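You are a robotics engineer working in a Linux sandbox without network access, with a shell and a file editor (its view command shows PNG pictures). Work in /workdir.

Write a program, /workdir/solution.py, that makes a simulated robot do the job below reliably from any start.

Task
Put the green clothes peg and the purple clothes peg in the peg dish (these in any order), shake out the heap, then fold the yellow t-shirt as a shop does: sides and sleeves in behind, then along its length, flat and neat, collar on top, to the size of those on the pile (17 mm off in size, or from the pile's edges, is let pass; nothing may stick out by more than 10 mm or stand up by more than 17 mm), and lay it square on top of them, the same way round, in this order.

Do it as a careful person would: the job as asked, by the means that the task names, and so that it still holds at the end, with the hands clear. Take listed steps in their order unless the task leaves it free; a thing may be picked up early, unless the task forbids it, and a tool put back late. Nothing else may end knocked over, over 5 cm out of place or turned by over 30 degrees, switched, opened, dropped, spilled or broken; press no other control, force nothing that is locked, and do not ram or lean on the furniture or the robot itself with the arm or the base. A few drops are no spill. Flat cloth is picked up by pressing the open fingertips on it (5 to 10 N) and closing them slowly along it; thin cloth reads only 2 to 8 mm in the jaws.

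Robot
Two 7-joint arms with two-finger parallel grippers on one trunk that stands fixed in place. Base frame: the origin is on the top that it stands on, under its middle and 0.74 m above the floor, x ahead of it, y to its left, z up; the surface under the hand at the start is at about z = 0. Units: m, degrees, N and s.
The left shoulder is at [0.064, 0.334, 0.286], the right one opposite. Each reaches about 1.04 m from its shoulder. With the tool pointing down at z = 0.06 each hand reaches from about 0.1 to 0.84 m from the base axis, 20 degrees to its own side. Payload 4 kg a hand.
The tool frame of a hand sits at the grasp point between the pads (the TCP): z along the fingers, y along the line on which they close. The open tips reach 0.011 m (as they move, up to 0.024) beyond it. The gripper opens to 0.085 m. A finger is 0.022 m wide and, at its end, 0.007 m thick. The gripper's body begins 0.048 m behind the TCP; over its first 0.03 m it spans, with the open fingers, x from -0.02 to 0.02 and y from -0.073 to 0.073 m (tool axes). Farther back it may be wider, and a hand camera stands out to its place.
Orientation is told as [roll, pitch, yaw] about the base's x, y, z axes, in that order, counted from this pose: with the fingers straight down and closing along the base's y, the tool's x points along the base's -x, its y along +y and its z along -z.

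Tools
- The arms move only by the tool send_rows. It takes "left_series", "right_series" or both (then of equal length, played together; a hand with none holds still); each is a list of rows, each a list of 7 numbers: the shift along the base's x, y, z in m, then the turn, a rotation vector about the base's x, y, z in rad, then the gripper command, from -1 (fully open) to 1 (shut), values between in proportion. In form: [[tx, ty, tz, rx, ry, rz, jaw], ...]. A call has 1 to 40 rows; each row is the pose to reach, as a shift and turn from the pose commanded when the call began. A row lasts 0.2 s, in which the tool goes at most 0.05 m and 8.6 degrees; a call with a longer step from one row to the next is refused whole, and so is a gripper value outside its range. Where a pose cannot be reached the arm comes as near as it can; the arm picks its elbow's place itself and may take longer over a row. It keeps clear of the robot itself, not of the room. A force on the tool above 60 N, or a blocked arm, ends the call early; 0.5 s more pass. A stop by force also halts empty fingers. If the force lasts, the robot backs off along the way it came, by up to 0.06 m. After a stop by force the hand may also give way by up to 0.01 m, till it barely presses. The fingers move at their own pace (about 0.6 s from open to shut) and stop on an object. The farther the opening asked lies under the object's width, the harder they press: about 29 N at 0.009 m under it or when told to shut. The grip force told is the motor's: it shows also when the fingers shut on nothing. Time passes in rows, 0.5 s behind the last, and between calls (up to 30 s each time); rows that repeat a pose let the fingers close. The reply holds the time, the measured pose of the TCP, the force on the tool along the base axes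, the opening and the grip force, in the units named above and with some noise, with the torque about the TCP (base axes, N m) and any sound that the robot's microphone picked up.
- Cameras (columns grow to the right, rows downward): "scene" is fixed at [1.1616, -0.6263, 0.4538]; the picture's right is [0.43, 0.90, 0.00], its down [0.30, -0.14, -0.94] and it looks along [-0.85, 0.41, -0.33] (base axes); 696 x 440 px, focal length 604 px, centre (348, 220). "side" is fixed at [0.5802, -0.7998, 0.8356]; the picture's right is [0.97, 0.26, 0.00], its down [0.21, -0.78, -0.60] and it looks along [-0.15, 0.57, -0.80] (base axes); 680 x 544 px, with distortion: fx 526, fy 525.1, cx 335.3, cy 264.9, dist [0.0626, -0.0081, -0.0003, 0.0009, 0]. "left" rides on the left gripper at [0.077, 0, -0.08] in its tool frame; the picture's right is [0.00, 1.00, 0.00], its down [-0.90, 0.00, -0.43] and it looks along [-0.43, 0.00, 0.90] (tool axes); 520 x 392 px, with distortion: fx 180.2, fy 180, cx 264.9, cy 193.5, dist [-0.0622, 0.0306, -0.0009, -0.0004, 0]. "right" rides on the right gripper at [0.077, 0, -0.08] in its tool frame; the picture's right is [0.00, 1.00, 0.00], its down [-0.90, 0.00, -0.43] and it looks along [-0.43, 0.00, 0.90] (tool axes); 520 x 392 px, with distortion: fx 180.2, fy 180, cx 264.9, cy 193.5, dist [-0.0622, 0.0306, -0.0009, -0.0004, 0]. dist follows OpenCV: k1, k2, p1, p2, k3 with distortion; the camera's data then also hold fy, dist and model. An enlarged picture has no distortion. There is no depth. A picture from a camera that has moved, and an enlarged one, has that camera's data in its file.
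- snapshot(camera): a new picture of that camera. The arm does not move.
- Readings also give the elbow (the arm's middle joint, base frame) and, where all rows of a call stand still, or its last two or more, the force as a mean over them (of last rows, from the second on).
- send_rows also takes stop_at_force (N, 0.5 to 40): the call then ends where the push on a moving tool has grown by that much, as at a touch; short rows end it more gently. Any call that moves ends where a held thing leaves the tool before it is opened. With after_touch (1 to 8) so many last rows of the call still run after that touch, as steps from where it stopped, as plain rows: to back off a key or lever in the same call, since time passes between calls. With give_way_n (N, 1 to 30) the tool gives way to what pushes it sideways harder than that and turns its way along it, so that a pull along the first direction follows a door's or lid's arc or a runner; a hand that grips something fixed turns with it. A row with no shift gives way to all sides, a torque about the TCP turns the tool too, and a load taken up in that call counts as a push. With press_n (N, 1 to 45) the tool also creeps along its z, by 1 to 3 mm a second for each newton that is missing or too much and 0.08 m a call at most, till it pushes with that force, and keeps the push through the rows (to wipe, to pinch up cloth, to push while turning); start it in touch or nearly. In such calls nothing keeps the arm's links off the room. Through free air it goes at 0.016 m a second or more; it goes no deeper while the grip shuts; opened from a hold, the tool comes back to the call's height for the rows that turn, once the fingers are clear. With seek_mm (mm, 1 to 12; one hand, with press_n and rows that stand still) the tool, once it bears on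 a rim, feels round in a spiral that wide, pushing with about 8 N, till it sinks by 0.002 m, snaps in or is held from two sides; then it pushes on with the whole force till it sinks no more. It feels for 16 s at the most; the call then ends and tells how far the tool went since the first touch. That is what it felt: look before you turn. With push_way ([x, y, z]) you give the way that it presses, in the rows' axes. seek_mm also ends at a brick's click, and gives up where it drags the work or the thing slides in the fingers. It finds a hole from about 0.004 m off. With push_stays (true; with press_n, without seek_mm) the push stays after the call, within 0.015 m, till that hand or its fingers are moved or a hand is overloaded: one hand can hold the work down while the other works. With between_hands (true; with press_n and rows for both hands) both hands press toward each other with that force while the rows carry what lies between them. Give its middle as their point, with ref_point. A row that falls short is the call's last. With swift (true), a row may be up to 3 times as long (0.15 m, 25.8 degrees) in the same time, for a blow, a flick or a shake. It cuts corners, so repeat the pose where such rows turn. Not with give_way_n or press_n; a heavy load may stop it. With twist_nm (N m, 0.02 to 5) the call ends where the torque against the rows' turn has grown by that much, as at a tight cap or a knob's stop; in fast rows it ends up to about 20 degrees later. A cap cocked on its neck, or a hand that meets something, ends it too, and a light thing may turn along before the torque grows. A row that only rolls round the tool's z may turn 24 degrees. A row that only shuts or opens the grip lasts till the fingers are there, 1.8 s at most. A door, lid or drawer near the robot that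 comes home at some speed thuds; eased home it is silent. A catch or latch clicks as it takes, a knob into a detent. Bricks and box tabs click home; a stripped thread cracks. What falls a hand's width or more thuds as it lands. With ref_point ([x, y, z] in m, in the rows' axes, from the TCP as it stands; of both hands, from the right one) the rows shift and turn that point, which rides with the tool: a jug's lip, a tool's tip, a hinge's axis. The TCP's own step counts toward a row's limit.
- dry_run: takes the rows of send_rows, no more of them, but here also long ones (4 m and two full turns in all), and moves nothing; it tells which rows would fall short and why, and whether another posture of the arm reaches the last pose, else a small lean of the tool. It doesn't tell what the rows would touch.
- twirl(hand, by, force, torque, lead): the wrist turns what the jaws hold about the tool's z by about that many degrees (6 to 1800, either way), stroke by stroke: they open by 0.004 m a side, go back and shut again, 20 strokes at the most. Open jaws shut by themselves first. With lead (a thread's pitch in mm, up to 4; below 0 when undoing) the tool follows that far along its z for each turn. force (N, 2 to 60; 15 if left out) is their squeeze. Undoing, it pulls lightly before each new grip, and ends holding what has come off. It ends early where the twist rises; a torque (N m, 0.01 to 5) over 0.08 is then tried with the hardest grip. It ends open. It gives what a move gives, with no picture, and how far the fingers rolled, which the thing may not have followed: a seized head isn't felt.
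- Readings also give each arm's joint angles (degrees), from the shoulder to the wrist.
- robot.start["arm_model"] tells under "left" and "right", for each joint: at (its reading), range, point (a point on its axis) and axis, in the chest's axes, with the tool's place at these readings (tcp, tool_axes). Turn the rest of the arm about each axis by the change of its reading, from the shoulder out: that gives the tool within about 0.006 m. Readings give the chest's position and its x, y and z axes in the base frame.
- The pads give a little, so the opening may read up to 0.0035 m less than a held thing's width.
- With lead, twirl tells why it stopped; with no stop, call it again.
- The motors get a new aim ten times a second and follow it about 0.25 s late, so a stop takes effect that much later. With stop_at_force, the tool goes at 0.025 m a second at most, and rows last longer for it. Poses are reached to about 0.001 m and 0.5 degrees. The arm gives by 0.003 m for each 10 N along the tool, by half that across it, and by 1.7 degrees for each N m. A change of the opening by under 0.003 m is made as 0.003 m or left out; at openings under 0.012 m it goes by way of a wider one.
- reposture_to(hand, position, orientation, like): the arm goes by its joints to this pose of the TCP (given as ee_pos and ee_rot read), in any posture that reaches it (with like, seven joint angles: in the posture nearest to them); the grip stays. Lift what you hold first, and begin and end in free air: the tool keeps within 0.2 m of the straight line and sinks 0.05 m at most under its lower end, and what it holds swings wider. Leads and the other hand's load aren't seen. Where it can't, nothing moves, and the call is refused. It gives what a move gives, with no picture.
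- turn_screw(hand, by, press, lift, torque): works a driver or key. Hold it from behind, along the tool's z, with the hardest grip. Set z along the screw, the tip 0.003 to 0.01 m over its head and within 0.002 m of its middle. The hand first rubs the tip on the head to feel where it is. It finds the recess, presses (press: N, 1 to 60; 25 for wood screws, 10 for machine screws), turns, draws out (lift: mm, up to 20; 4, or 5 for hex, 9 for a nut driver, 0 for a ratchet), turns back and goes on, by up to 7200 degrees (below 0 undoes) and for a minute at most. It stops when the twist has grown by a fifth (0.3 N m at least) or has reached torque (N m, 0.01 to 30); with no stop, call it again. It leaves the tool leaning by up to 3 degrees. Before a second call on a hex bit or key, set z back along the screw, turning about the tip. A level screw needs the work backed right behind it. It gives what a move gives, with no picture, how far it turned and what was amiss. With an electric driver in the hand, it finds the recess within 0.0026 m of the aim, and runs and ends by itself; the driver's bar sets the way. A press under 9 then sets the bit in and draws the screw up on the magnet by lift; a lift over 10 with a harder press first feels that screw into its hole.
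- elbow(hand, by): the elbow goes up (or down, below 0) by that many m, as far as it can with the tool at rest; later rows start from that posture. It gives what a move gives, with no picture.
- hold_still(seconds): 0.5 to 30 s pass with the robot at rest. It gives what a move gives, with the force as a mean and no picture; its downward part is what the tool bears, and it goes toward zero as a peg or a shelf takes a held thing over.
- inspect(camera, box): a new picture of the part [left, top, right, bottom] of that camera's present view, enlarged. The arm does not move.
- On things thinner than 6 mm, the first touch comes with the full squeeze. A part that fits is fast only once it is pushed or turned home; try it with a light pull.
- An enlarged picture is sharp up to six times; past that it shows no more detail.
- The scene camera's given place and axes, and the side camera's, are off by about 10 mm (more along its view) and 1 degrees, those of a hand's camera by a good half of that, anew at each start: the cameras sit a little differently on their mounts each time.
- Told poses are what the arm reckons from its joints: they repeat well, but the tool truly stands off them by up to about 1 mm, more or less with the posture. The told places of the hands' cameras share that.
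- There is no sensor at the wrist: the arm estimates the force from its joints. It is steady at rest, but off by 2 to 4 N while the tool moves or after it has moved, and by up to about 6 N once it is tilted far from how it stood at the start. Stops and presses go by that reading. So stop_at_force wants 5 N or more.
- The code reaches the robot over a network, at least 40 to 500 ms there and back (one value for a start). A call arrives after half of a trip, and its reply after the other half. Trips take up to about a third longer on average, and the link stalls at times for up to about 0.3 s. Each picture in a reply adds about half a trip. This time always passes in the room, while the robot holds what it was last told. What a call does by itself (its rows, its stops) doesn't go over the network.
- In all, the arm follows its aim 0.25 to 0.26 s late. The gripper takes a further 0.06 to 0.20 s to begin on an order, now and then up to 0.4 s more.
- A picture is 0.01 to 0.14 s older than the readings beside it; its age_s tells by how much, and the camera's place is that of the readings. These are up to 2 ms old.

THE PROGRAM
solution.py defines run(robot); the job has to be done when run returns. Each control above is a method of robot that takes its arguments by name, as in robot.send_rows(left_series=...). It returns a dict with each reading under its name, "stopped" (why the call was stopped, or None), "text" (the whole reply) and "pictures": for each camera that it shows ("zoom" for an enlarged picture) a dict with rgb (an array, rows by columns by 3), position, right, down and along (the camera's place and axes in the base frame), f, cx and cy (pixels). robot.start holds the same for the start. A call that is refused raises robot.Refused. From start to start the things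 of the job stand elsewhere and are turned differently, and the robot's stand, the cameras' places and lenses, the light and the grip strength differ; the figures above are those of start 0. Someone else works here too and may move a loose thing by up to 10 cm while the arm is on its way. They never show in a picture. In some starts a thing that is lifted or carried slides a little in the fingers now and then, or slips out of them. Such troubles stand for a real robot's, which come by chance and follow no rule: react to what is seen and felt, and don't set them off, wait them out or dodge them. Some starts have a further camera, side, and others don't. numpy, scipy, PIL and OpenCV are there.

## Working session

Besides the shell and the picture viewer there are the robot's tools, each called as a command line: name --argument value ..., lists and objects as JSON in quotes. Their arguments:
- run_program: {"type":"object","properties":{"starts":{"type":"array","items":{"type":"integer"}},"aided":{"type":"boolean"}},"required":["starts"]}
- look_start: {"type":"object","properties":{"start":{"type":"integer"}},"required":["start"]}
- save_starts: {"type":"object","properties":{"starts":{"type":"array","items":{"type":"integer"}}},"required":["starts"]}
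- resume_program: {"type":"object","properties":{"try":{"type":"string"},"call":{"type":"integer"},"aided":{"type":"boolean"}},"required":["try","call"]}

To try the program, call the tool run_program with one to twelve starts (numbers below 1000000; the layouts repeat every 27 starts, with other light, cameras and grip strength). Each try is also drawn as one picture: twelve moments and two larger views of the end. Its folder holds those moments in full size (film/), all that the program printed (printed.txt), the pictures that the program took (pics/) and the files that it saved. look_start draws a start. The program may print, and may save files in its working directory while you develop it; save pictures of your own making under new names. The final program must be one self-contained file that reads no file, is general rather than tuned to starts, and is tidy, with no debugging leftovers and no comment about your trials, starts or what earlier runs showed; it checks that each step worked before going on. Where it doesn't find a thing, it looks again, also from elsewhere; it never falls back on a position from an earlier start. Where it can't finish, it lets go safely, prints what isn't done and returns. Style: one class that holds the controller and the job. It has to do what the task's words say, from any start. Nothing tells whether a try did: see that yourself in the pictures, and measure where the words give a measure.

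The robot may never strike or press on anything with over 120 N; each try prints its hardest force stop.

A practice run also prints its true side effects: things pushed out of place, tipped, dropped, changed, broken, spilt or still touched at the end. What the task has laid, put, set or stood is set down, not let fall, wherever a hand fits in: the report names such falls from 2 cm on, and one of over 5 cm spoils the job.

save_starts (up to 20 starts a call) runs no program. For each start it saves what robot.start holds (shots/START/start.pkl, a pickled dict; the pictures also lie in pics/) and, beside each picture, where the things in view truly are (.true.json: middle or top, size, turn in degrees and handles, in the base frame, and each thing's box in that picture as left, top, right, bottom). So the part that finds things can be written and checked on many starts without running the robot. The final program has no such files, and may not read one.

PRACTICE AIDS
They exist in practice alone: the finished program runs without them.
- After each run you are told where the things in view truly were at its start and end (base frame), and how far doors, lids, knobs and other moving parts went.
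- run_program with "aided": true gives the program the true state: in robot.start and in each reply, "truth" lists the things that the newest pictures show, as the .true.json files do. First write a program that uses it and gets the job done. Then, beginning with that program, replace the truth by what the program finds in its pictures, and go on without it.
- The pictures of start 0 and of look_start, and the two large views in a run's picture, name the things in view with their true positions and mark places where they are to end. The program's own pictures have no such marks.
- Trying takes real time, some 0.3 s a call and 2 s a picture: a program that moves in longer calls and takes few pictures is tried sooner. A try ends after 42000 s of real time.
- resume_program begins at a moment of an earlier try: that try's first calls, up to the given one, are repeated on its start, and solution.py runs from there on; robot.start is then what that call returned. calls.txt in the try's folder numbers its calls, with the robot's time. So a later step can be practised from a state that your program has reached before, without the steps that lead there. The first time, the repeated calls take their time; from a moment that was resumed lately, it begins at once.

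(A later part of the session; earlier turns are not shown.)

View /workdir/view/cat.png

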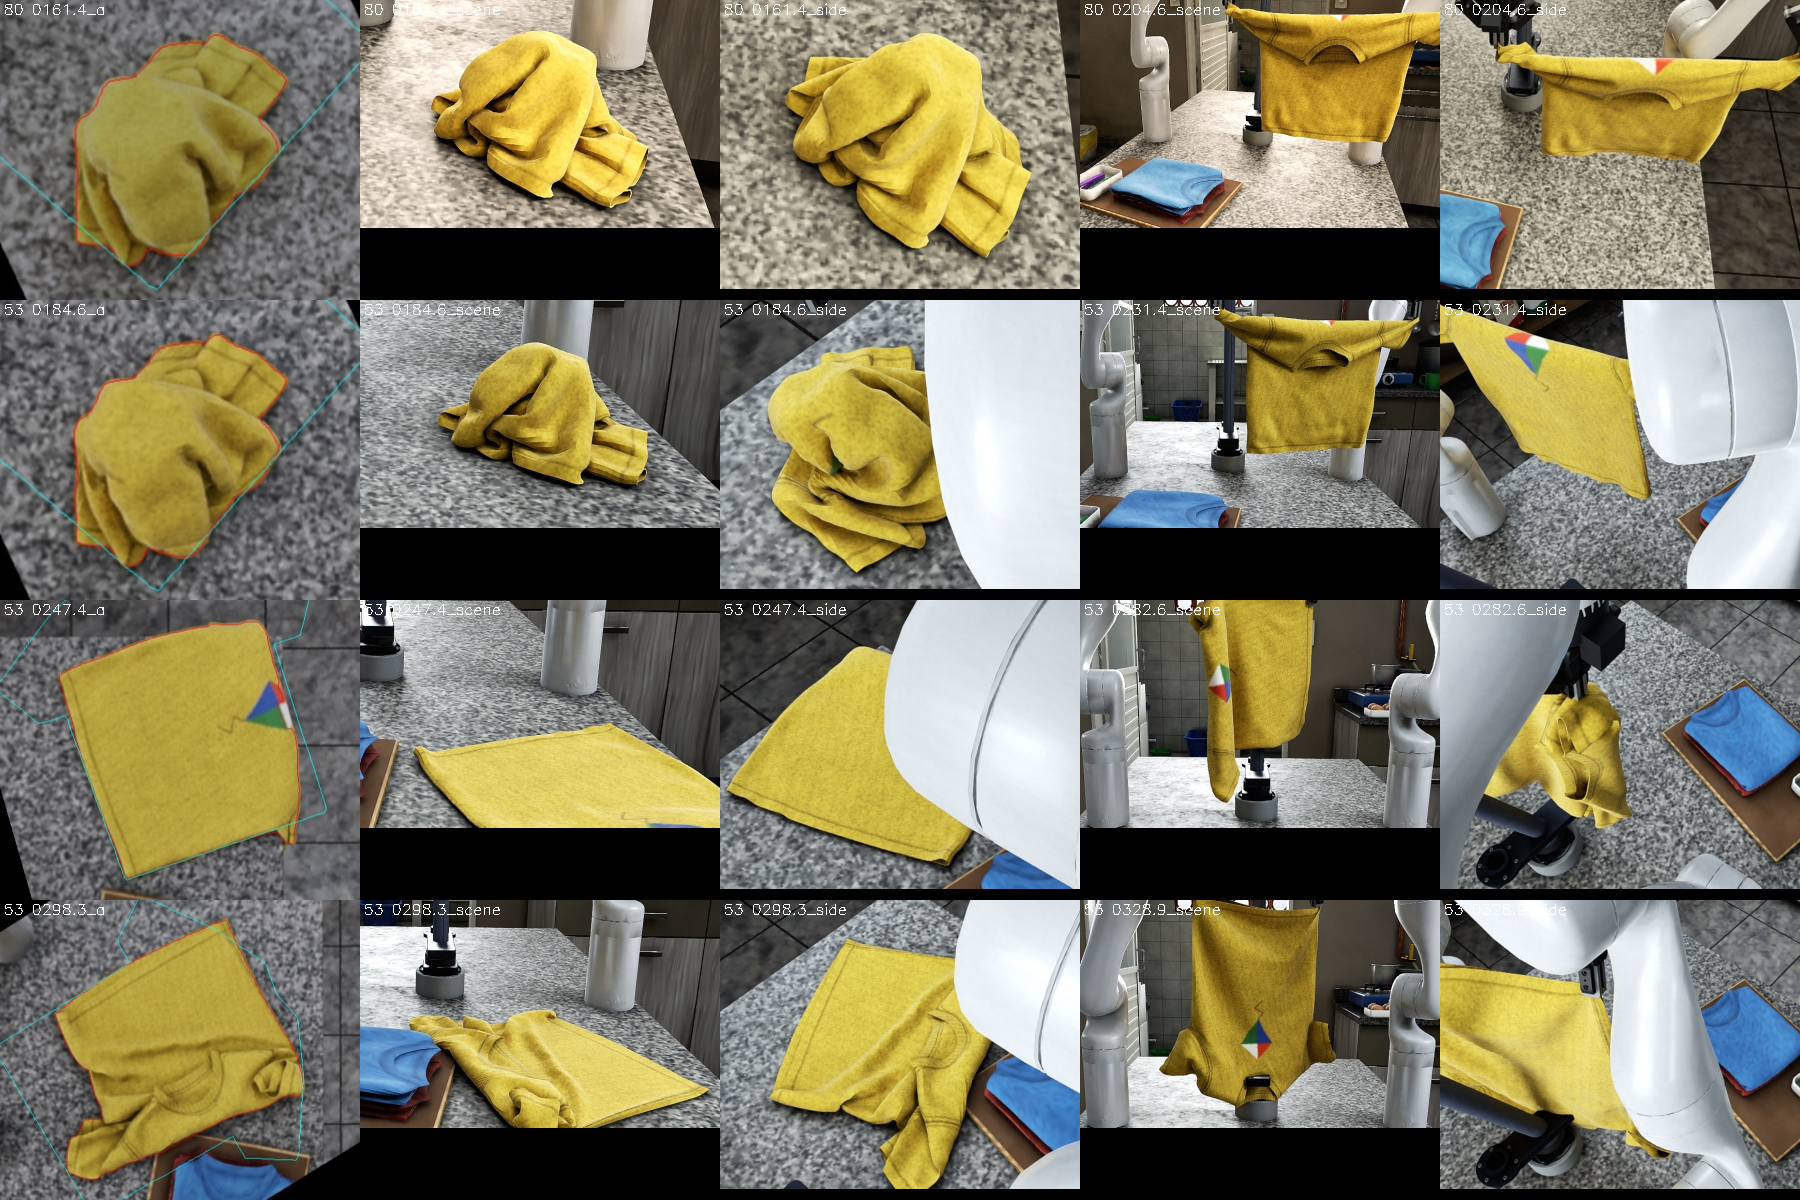

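View /workdir/runs/019_start80/film.png

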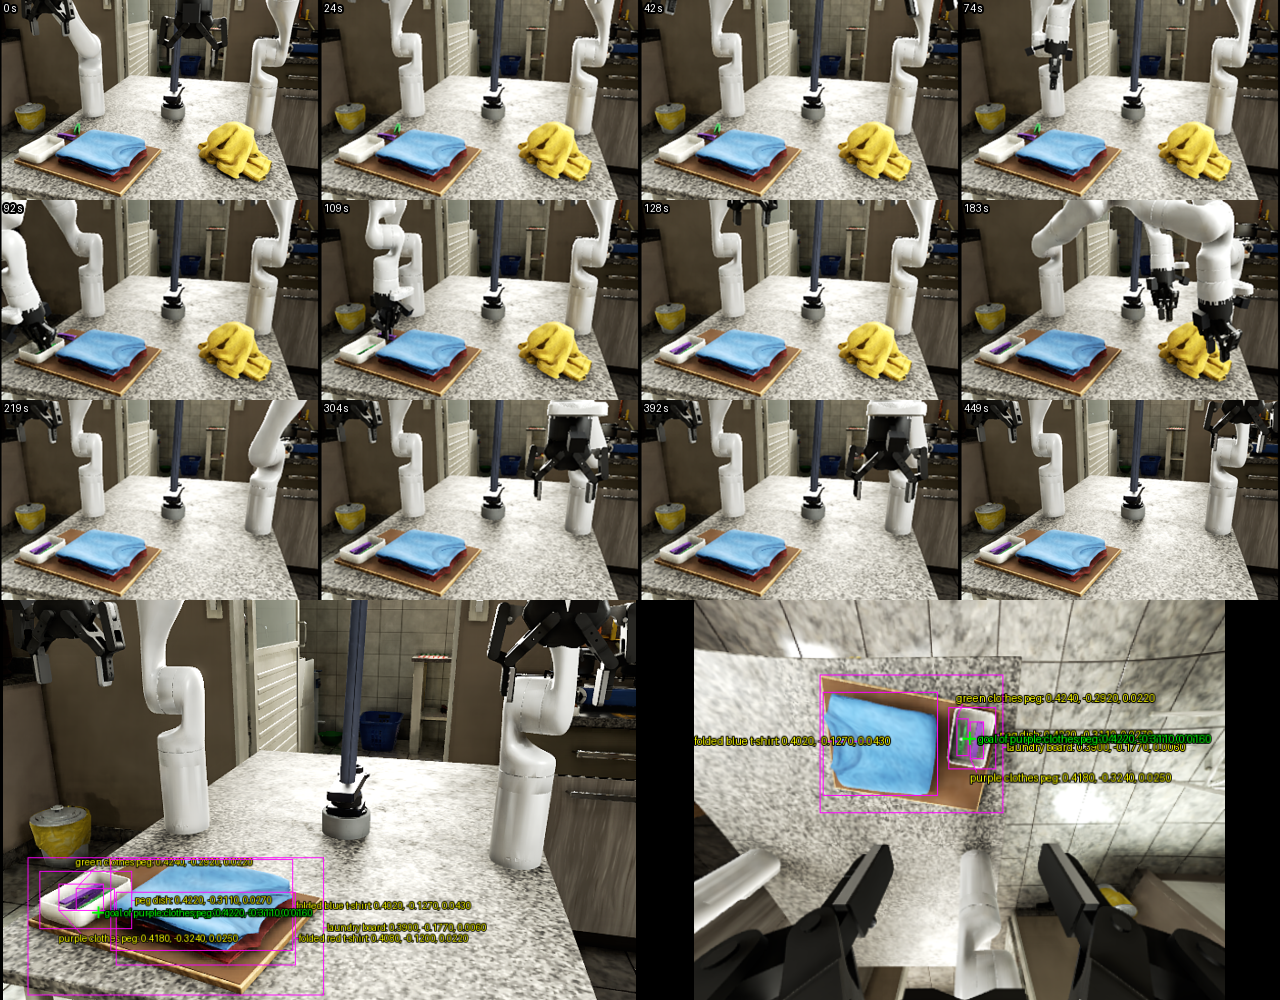

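```bash
cd /workdir; wc -l src/*.py; cat src/d_things.py
```

```text
   59 src/a_head.py
  195 src/b_arms.py
  183 src/c_vision.py
  237 src/d_things.py
  352 src/e_job.py
  437 src/f_cloth.py
   43 src/y_dev.py
   58 src/z_run.py
 1564 total

# ---------------------------------------------------------------- the things

BOARD_TOP, PILE_TOP, DISH_FLOOR, DISH_RIM = 0.012, 0.054, 0.004, 0.030
BOARD, PILE, DISH = (0.24, 0.36), (0.189, 0.229), (0.08, 0.11)
BOARD_UNDER_PILE = (-0.002, -0.049, -1.4)       # the board's frame in that of the pile on its end
PEGS = ('green', 'purple')
FEET = np.array([[0, 0], [0.06, 0.33], [0.06, -0.33]])      # where the robot stands on the counter


def mirrored(half):
    return np.vstack([half, np.array(half)[::-1] * [-1, 1]])


def along(polygon, step):
    """Points about `step` apart along a line of points."""
    run = np.r_[0, np.cumsum(np.linalg.norm(np.diff(polygon, axis=0), axis=1))]
    return np.transpose([np.interp(np.arange(0, run[-1], step), run, values) for values in np.transpose(polygon)])


# The edge of the shirt lying flat, from the middle of its hem, and of the shirt drawn out by its cuffs.
SHIRT = along(mirrored([(0, 0), (0.155, 0), (0.16, 0.255), (0.20, 0.255), (0.245, 0.325), (0.135, 0.40), (0.05, 0.44), (0, 0.43)]), 0.01)
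DRAPED = along(mirrored([(0, -0.01), (0.23, -0.01), (0.23, 0.06), (0.17, 0.09), (0.17, 0.34), (0, 0.34)]), 0.01)
HEM, LENGTH = 0.31, 0.44
CREASE, WAIST = 0.088, 0.226    # the sides are folded in at x = -CREASE and CREASE, the hem is folded up at y = WAIST
PACKET = along(mirrored([(0, WAIST), (0.092, WAIST), (0.092, LENGTH), (0, LENGTH)]), 0.01)
INSET, DEEP = 0.024, 0.044      # how much a pinch gathers from an edge of the cloth, and from the fold of the packet


def folded_in(*sides):
    """The shirt's edge when these sides (-1 left, 1 right) are folded in."""
    return np.clip(SHIRT, (-CREASE if -1 in sides else -1, 0), (CREASE if 1 in sides else 1, 1))


# A step of the work, in the shirt's frame: the shirt's edge, the two grips (x, y, heading into the cloth),
# a point of the crease if it is a fold, the planner's cost for it where it is easy, and, if the shirt is drawn
# out on the counter, how far apart the hands are, how far it hangs down from them and how high they lift it.
Step = namedtuple('Step', 'edge grips crease usual hang', defaults=[None])
DRAPE = Step(DRAPED, [(0.145, 0.296, 180), (-0.145, 0.296, 180)], None, 0, (0.468, 0.30, 0.42))
LAY = Step(SHIRT * [1, 1.07], [(-0.141, INSET, 0), (0.141, INSET, 0)], None, 0.3, (HEM - 0.024, LENGTH - INSET, 0.47))
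DOUBLE = Step(folded_in(-1, 1), [(-0.073, 0.022, 0), (0.073, 0.022, 0)], (0, WAIST), 0.4)
STACK = Step(PACKET, [(-0.062, WAIST + DEEP, 0), (0.062, WAIST + DEEP, 0)], None, 1.5)


def steps_from(first):
    """The steps from the flat shirt to the pile when this side is folded in first."""
    return [Step(edge, [(side * 0.135, 0.014, side * 90), (side * 0.213, 0.313, side * 90)], (side * CREASE, 0), 0.1)
            for side, edge in ((first, SHIRT), (-first, folded_in(first)))] + [DOUBLE, STACK]


# ---------------------------------------------------------------- the shirt's outline


def outline_of(mask, cells):
    """Points 2 mm apart round a patch, anticlockwise."""
    contour = max(cv2.findContours(np.uint8(mask), cv2.RETR_EXTERNAL, cv2.CHAIN_APPROX_NONE)[0], key=len)[:, 0]
    points = along(ndimage.gaussian_filter1d(cells[contour[:, 1], contour[:, 0]], 1.5, axis=0, mode='wrap'), 0.002)
    return points if cv2.contourArea(np.float32(points), True) > 0 else points[::-1]


def depth_in(polygon, points):
    """How far points lie inside a polygon; below 0 outside."""
    polygon = np.float32(polygon * 1000)
    return np.array([cv2.pointPolygonTest(polygon, (x * 1000, y * 1000), True) for x, y in points]) / 1000


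def corners_of(outline, reach=16):
    """Indices of an outline's convex corners, and its inner angle everywhere."""
    angle = (heading((np.roll(outline, reach, 0) - outline).T) - heading((np.roll(outline, -reach, 0) - outline).T)) % 360
    return np.flatnonzero((angle == ndimage.minimum_filter1d(angle, 2 * reach + 1, mode='wrap')) & (angle < 140)), angle


def seam_strength(edge, colour, cells):
    """How clearly a dark line of stitches runs a finger's width inside a stretch of outline."""
    inward = toward(heading((edge[10:] - edge[:-10]).T) + 90).T
    spots = edge[5:-5, None] + inward[:, None] * np.arange(0.003, 0.028, 0.001)[:, None]
    shade = cv2.remap(np.float32(np.log(colour[..., :2].mean(2) + 0.05)), np.float32((spots - cells[0, 0]) * 1000), None, cv2.INTER_LINEAR)
    shade = ndimage.uniform_filter1d(shade, 15, axis=0)
    return np.median((np.minimum(shade[:, :-8], shade[:, 8:]) - shade[:, 4:-4]).max(1))


def find_hem(outline, colour, cells):
    """The stretch of outline between two corners that is as long, straight and stitched as the hem, or None."""
    corners, angle = corners_of(outline)
    best = 1.3, None
    for i, j in itertools.permutations(corners, 2):
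        edge = np.roll(outline, -i, 0)[:(j - i) % len(outline) + 1]
        length, span = 0.002 * len(edge), np.linalg.norm(edge[-1] - edge[0])
        if span > 0.18 and length < HEM + 0.07:
            cost = (abs(length - HEM - 0.004) / 0.03 + (length - span) / 0.05 + (abs(angle[i] - 90) + abs(angle[j] - 90)) / 80
                    + max(1.2 - 20 * seam_strength(edge, colour, cells), 0))
            DEBUG.append((round(cost, 2), round(length, 3), round(span, 3), int(angle[i]), int(angle[j]), round(float(seam_strength(edge, colour, cells)), 3)))  # DEV
            best = min(best, (cost, edge), key=lambda found: found[0])
    return best[1]


def fit_edges(outline, start, points):
    """The frame near `start` in which points lie best on an outline."""
    def placed(values):
        return moved(start, *(values - 1) * [0.1, 0.1, 30])
    return placed(least_squares(lambda values: depth_in(outline, outer(placed(values), points)), np.ones(3),
                                loss='cauchy', f_scale=0.004, diff_step=0.004).x)


def fit_shirt(outline):
    """The frame in which the flat shirt fits an outline best."""
    tries = [moved(np.array([*outline.mean(0), angle]), *-SHIRT.mean(0)) for angle in range(0, 360, 10)]
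    return fit_edges(outline, min(tries, key=lambda frame: np.abs(depth_in(outline, outer(frame, SHIRT))).mean()), body_of(SHIRT))


def body_of(edge):
    return edge[np.abs(edge[:, 0]) < 0.165]


def sides_of(outline, frame, low, high):
    """x of an outline's left and right side at levels from low to high."""
    x, y = inner(frame, outline).T
    return np.array([np.percentile(x[np.abs(y - level) < 0.006], (0, 100)) for level in np.linspace(low, high, 12)
                     if y.min() < level < y.max()])


def stretch_between(outline, a, b):
    """The outline from its corner nearest a to its corner nearest b."""
    corners = corners_of(outline)[0]
    i, j = (corners[np.linalg.norm(outline[corners] - point, axis=1).argmin()] for point in (a, b))
    return np.roll(outline, -i, 0)[:(j - i) % len(outline) + 1]


def edge_grip(outline, point, inward, inset=INSET):
    """The frame `inset` inside the outline's edge, on the line through a point; its y axis points into the cloth."""
    frame = np.array([*point[:2], inward])
    x, y = inner(frame, outline).T
    near = (np.abs(x) < 0.004) & (np.abs(y) < 0.05)
    return moved(frame, 0, (y[near].min() if near.any() else 0) + inset)


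def hem_grips(outline, hem):
    """Grips on the hem's left and right corner, as seen looking into the cloth."""
    return [edge_grip(outline, hem[k], heading(b - a) + 90) for k, a, b in ((7, hem[4], hem[30]), (-8, hem[-31], hem[-5]))]


def tip_grips(outline, rank=0, held=()):
    """Grips on two corners of the outline that lie far apart and were not just held, the one farther from the robot first."""
    def merit(pair):
        return np.linalg.norm(pair[0] - pair[1]) - 0.15 * sum(any(np.linalg.norm(point - place) < 0.09 for place in held) for point in pair)

    corners = outline[corners_of(outline, 8)[0]]
    pairs = sorted(itertools.combinations(corners if len(corners) > 1 else outline[::20], 2), key=merit, reverse=True)
    a, b = sorted(pairs[rank % len(pairs)], key=lambda point: -np.linalg.norm(point))
    grips = []
    for tip, other in (a, b), (b, a):
        close = outline[np.linalg.norm(outline - tip, axis=1) < 0.03]
        grips.append(edge_grip(outline, close.mean(0), heading(other - tip), INSET + 0.004))
    return grips


# ---------------------------------------------------------------- ways of the fingertips with cloth


def pair_track(grips, middle, turn, span, z):
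    """Poses for two hands that took these grips, with the line between them turned, moved and `span` long."""
    line = toward(heading(grips[1][:2] - grips[0][:2]) + turn)
    return [pose(middle + line * side * span / 2, z, grip[2] + turn) for side, grip in zip((-1, 1), grips)]


def lay_tracks(grips, site, span, drop, height):
    """Lifts cloth by two grips and draws it out down the y axis of a site, the first grip on the left."""
    middle, gap = (grips[0][:2] + grips[1][:2]) / 2, np.linalg.norm(grips[1][:2] - grips[0][:2])
    turn = wrap(site[2] - 90 - heading(grips[1][:2] - grips[0][:2]))
    top = outer(site, (0, drop + 0.04))
    steps = [(middle + (top - middle) * k, turn * k, gap, z) for k, z in ((0, 0), (0.1, 0.5 * height), (0.5, height), (1, height))]
    steps += [(outer(site, (0, y)), turn, span, z)
              for y, z in ((drop + 0.04, height), (drop + 0.04, drop + 0.03), (0.6 * drop, 0.57 * drop), (0.04, 0.025), (0, 0.005), (-0.035, 0.005))]
    return list(zip(*[pair_track(grips, *step) for step in steps]))


def fold_tracks(grips, crease):
    """Carries each grip over in an arc to its mirror image in the crease through a point."""
    tracks = []
    for grip in grips:
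        reach = 2 * inner(grip, crease)[1]
        z, rise = np.interp(reach, [0.15, 0.22], [0.009, 0.016]), np.interp(reach, [0.3, 0.4], [0.375, 0.31]) * reach
        tracks.append([pose(outer(grip, (0, reach * k)), z * max(k, 0) + rise * up, grip[2], 0, -toward(grip[2]) * lean)
                       for k, up, lean in ((-0.02 / reach, 0, 0), (0.17, 0.72, 0), (0.5, 1, 0), (0.85, 0.62, 10), (1, 0, 15))])
    return tracks


def side_grips(outline, shirt, side):
    """Grips on the hem corner and on the cuff of one side (-1 left, 1 right) of a shirt that lies flat."""
    x, y = inner(shirt, outline).T
    corner, cuff = (side * x - y).argmax(), (side * x - np.maximum(0.24 - y, 0) + 0.1 * y).argmax()
    return [edge_grip(outline, outer(shirt, (x[k], y[k] + shift)), shirt[2] + side * 90, inset)
            for k, shift, inset in ((corner, 0.014, 0.02), (cuff, -0.012, INSET))]


def end_grips(outline, shirt, step, inset):
    """The grips of a step on the end away from the collar."""
    y = inner(shirt, outline)[:, 1].min()
    return [edge_grip(outline, outer(shirt, (grip[0], y)), shirt[2], inset) for grip in step.grips]


def hang_tracks(grips, goal, turn):
    """Lifts the folded shirt by its fold till it hangs, turns it, and lays it down the other way up, collar first.

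    The middle between the grips ends at `goal`.
    """
    start = np.mean(grips, 0)
    end = np.array([*goal, start[2] + turn])
    lifted, over = moved(start, 0, 0.13), moved(end, 0, -0.175)
    steps = [(moved(start, 0, -0.01), 0, 0), (moved(start, 0, 0.045), 0.1, 0), (lifted, 0.21, 0)]
    steps += [(lifted + (over - lifted) * k, 0.285, 0) for k in np.linspace(0.2, 1, 2 + int(abs(turn) / 25))]
    steps += [(moved(end, 0, -y), PILE_TOP + z, lean) for y, z, lean in
              ((0.163, 0.19, 0), (0.121, 0.166, 5), (0.066, 0.128, 12), (0.025, 0.071, 20), (0.005, 0.029, 25), (0, 0.008, 25))]
    return [[pose(outer(frame, inner(start, grip[:2])), z, frame[2], 0, -toward(frame[2]) * lean) for frame, z, lean in steps]
            for grip in grips]


def set_back(path):
    """The path with the fingertips set back against their lean, since cloth leaves them the way they point."""
    def offset(p, first):
        across, first_across = p[3:5] @ toward(p[5]), first[3:5] @ toward(first[5])
        return 0.0003 * (p[3:5] - across * toward(p[5])) + 0.0002 * (across - first_across) * toward(p[5])

    return path[:1] + [{hand: changed(p, xy=p[:2] - offset(p, path[0][hand])) for hand, p in poses.items()} for poses in path[1:]]


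def slide_frames(edge, frame, goal):
    """Frames through which the shirt passes when it is moved straight to a goal and turned about its middle."""
    middle = edge.mean(0)
    a, b = moved(frame, *middle), moved(goal, *middle)
    return [moved(a + (b - a) * k, *-middle) for k in np.linspace(0, 1, 3 + int(abs(b[2] - a[2]) / 20))]


def slide_tracks(edge, frames, floor=0.0):
    """Presses on the shirt and takes it through these frames: the packet under one open hand, else under two shut ones."""
    spots, z, gap = ([PACKET.mean(0)], 0.004, OPEN) if edge is PACKET else ([(0, 0.07), (0, 0.31)], 0.0005, 0)
    return [[pose(outer(frame, spot), floor + z, frame[2] + 90, gap) for frame in frames] for spot in spots]
```

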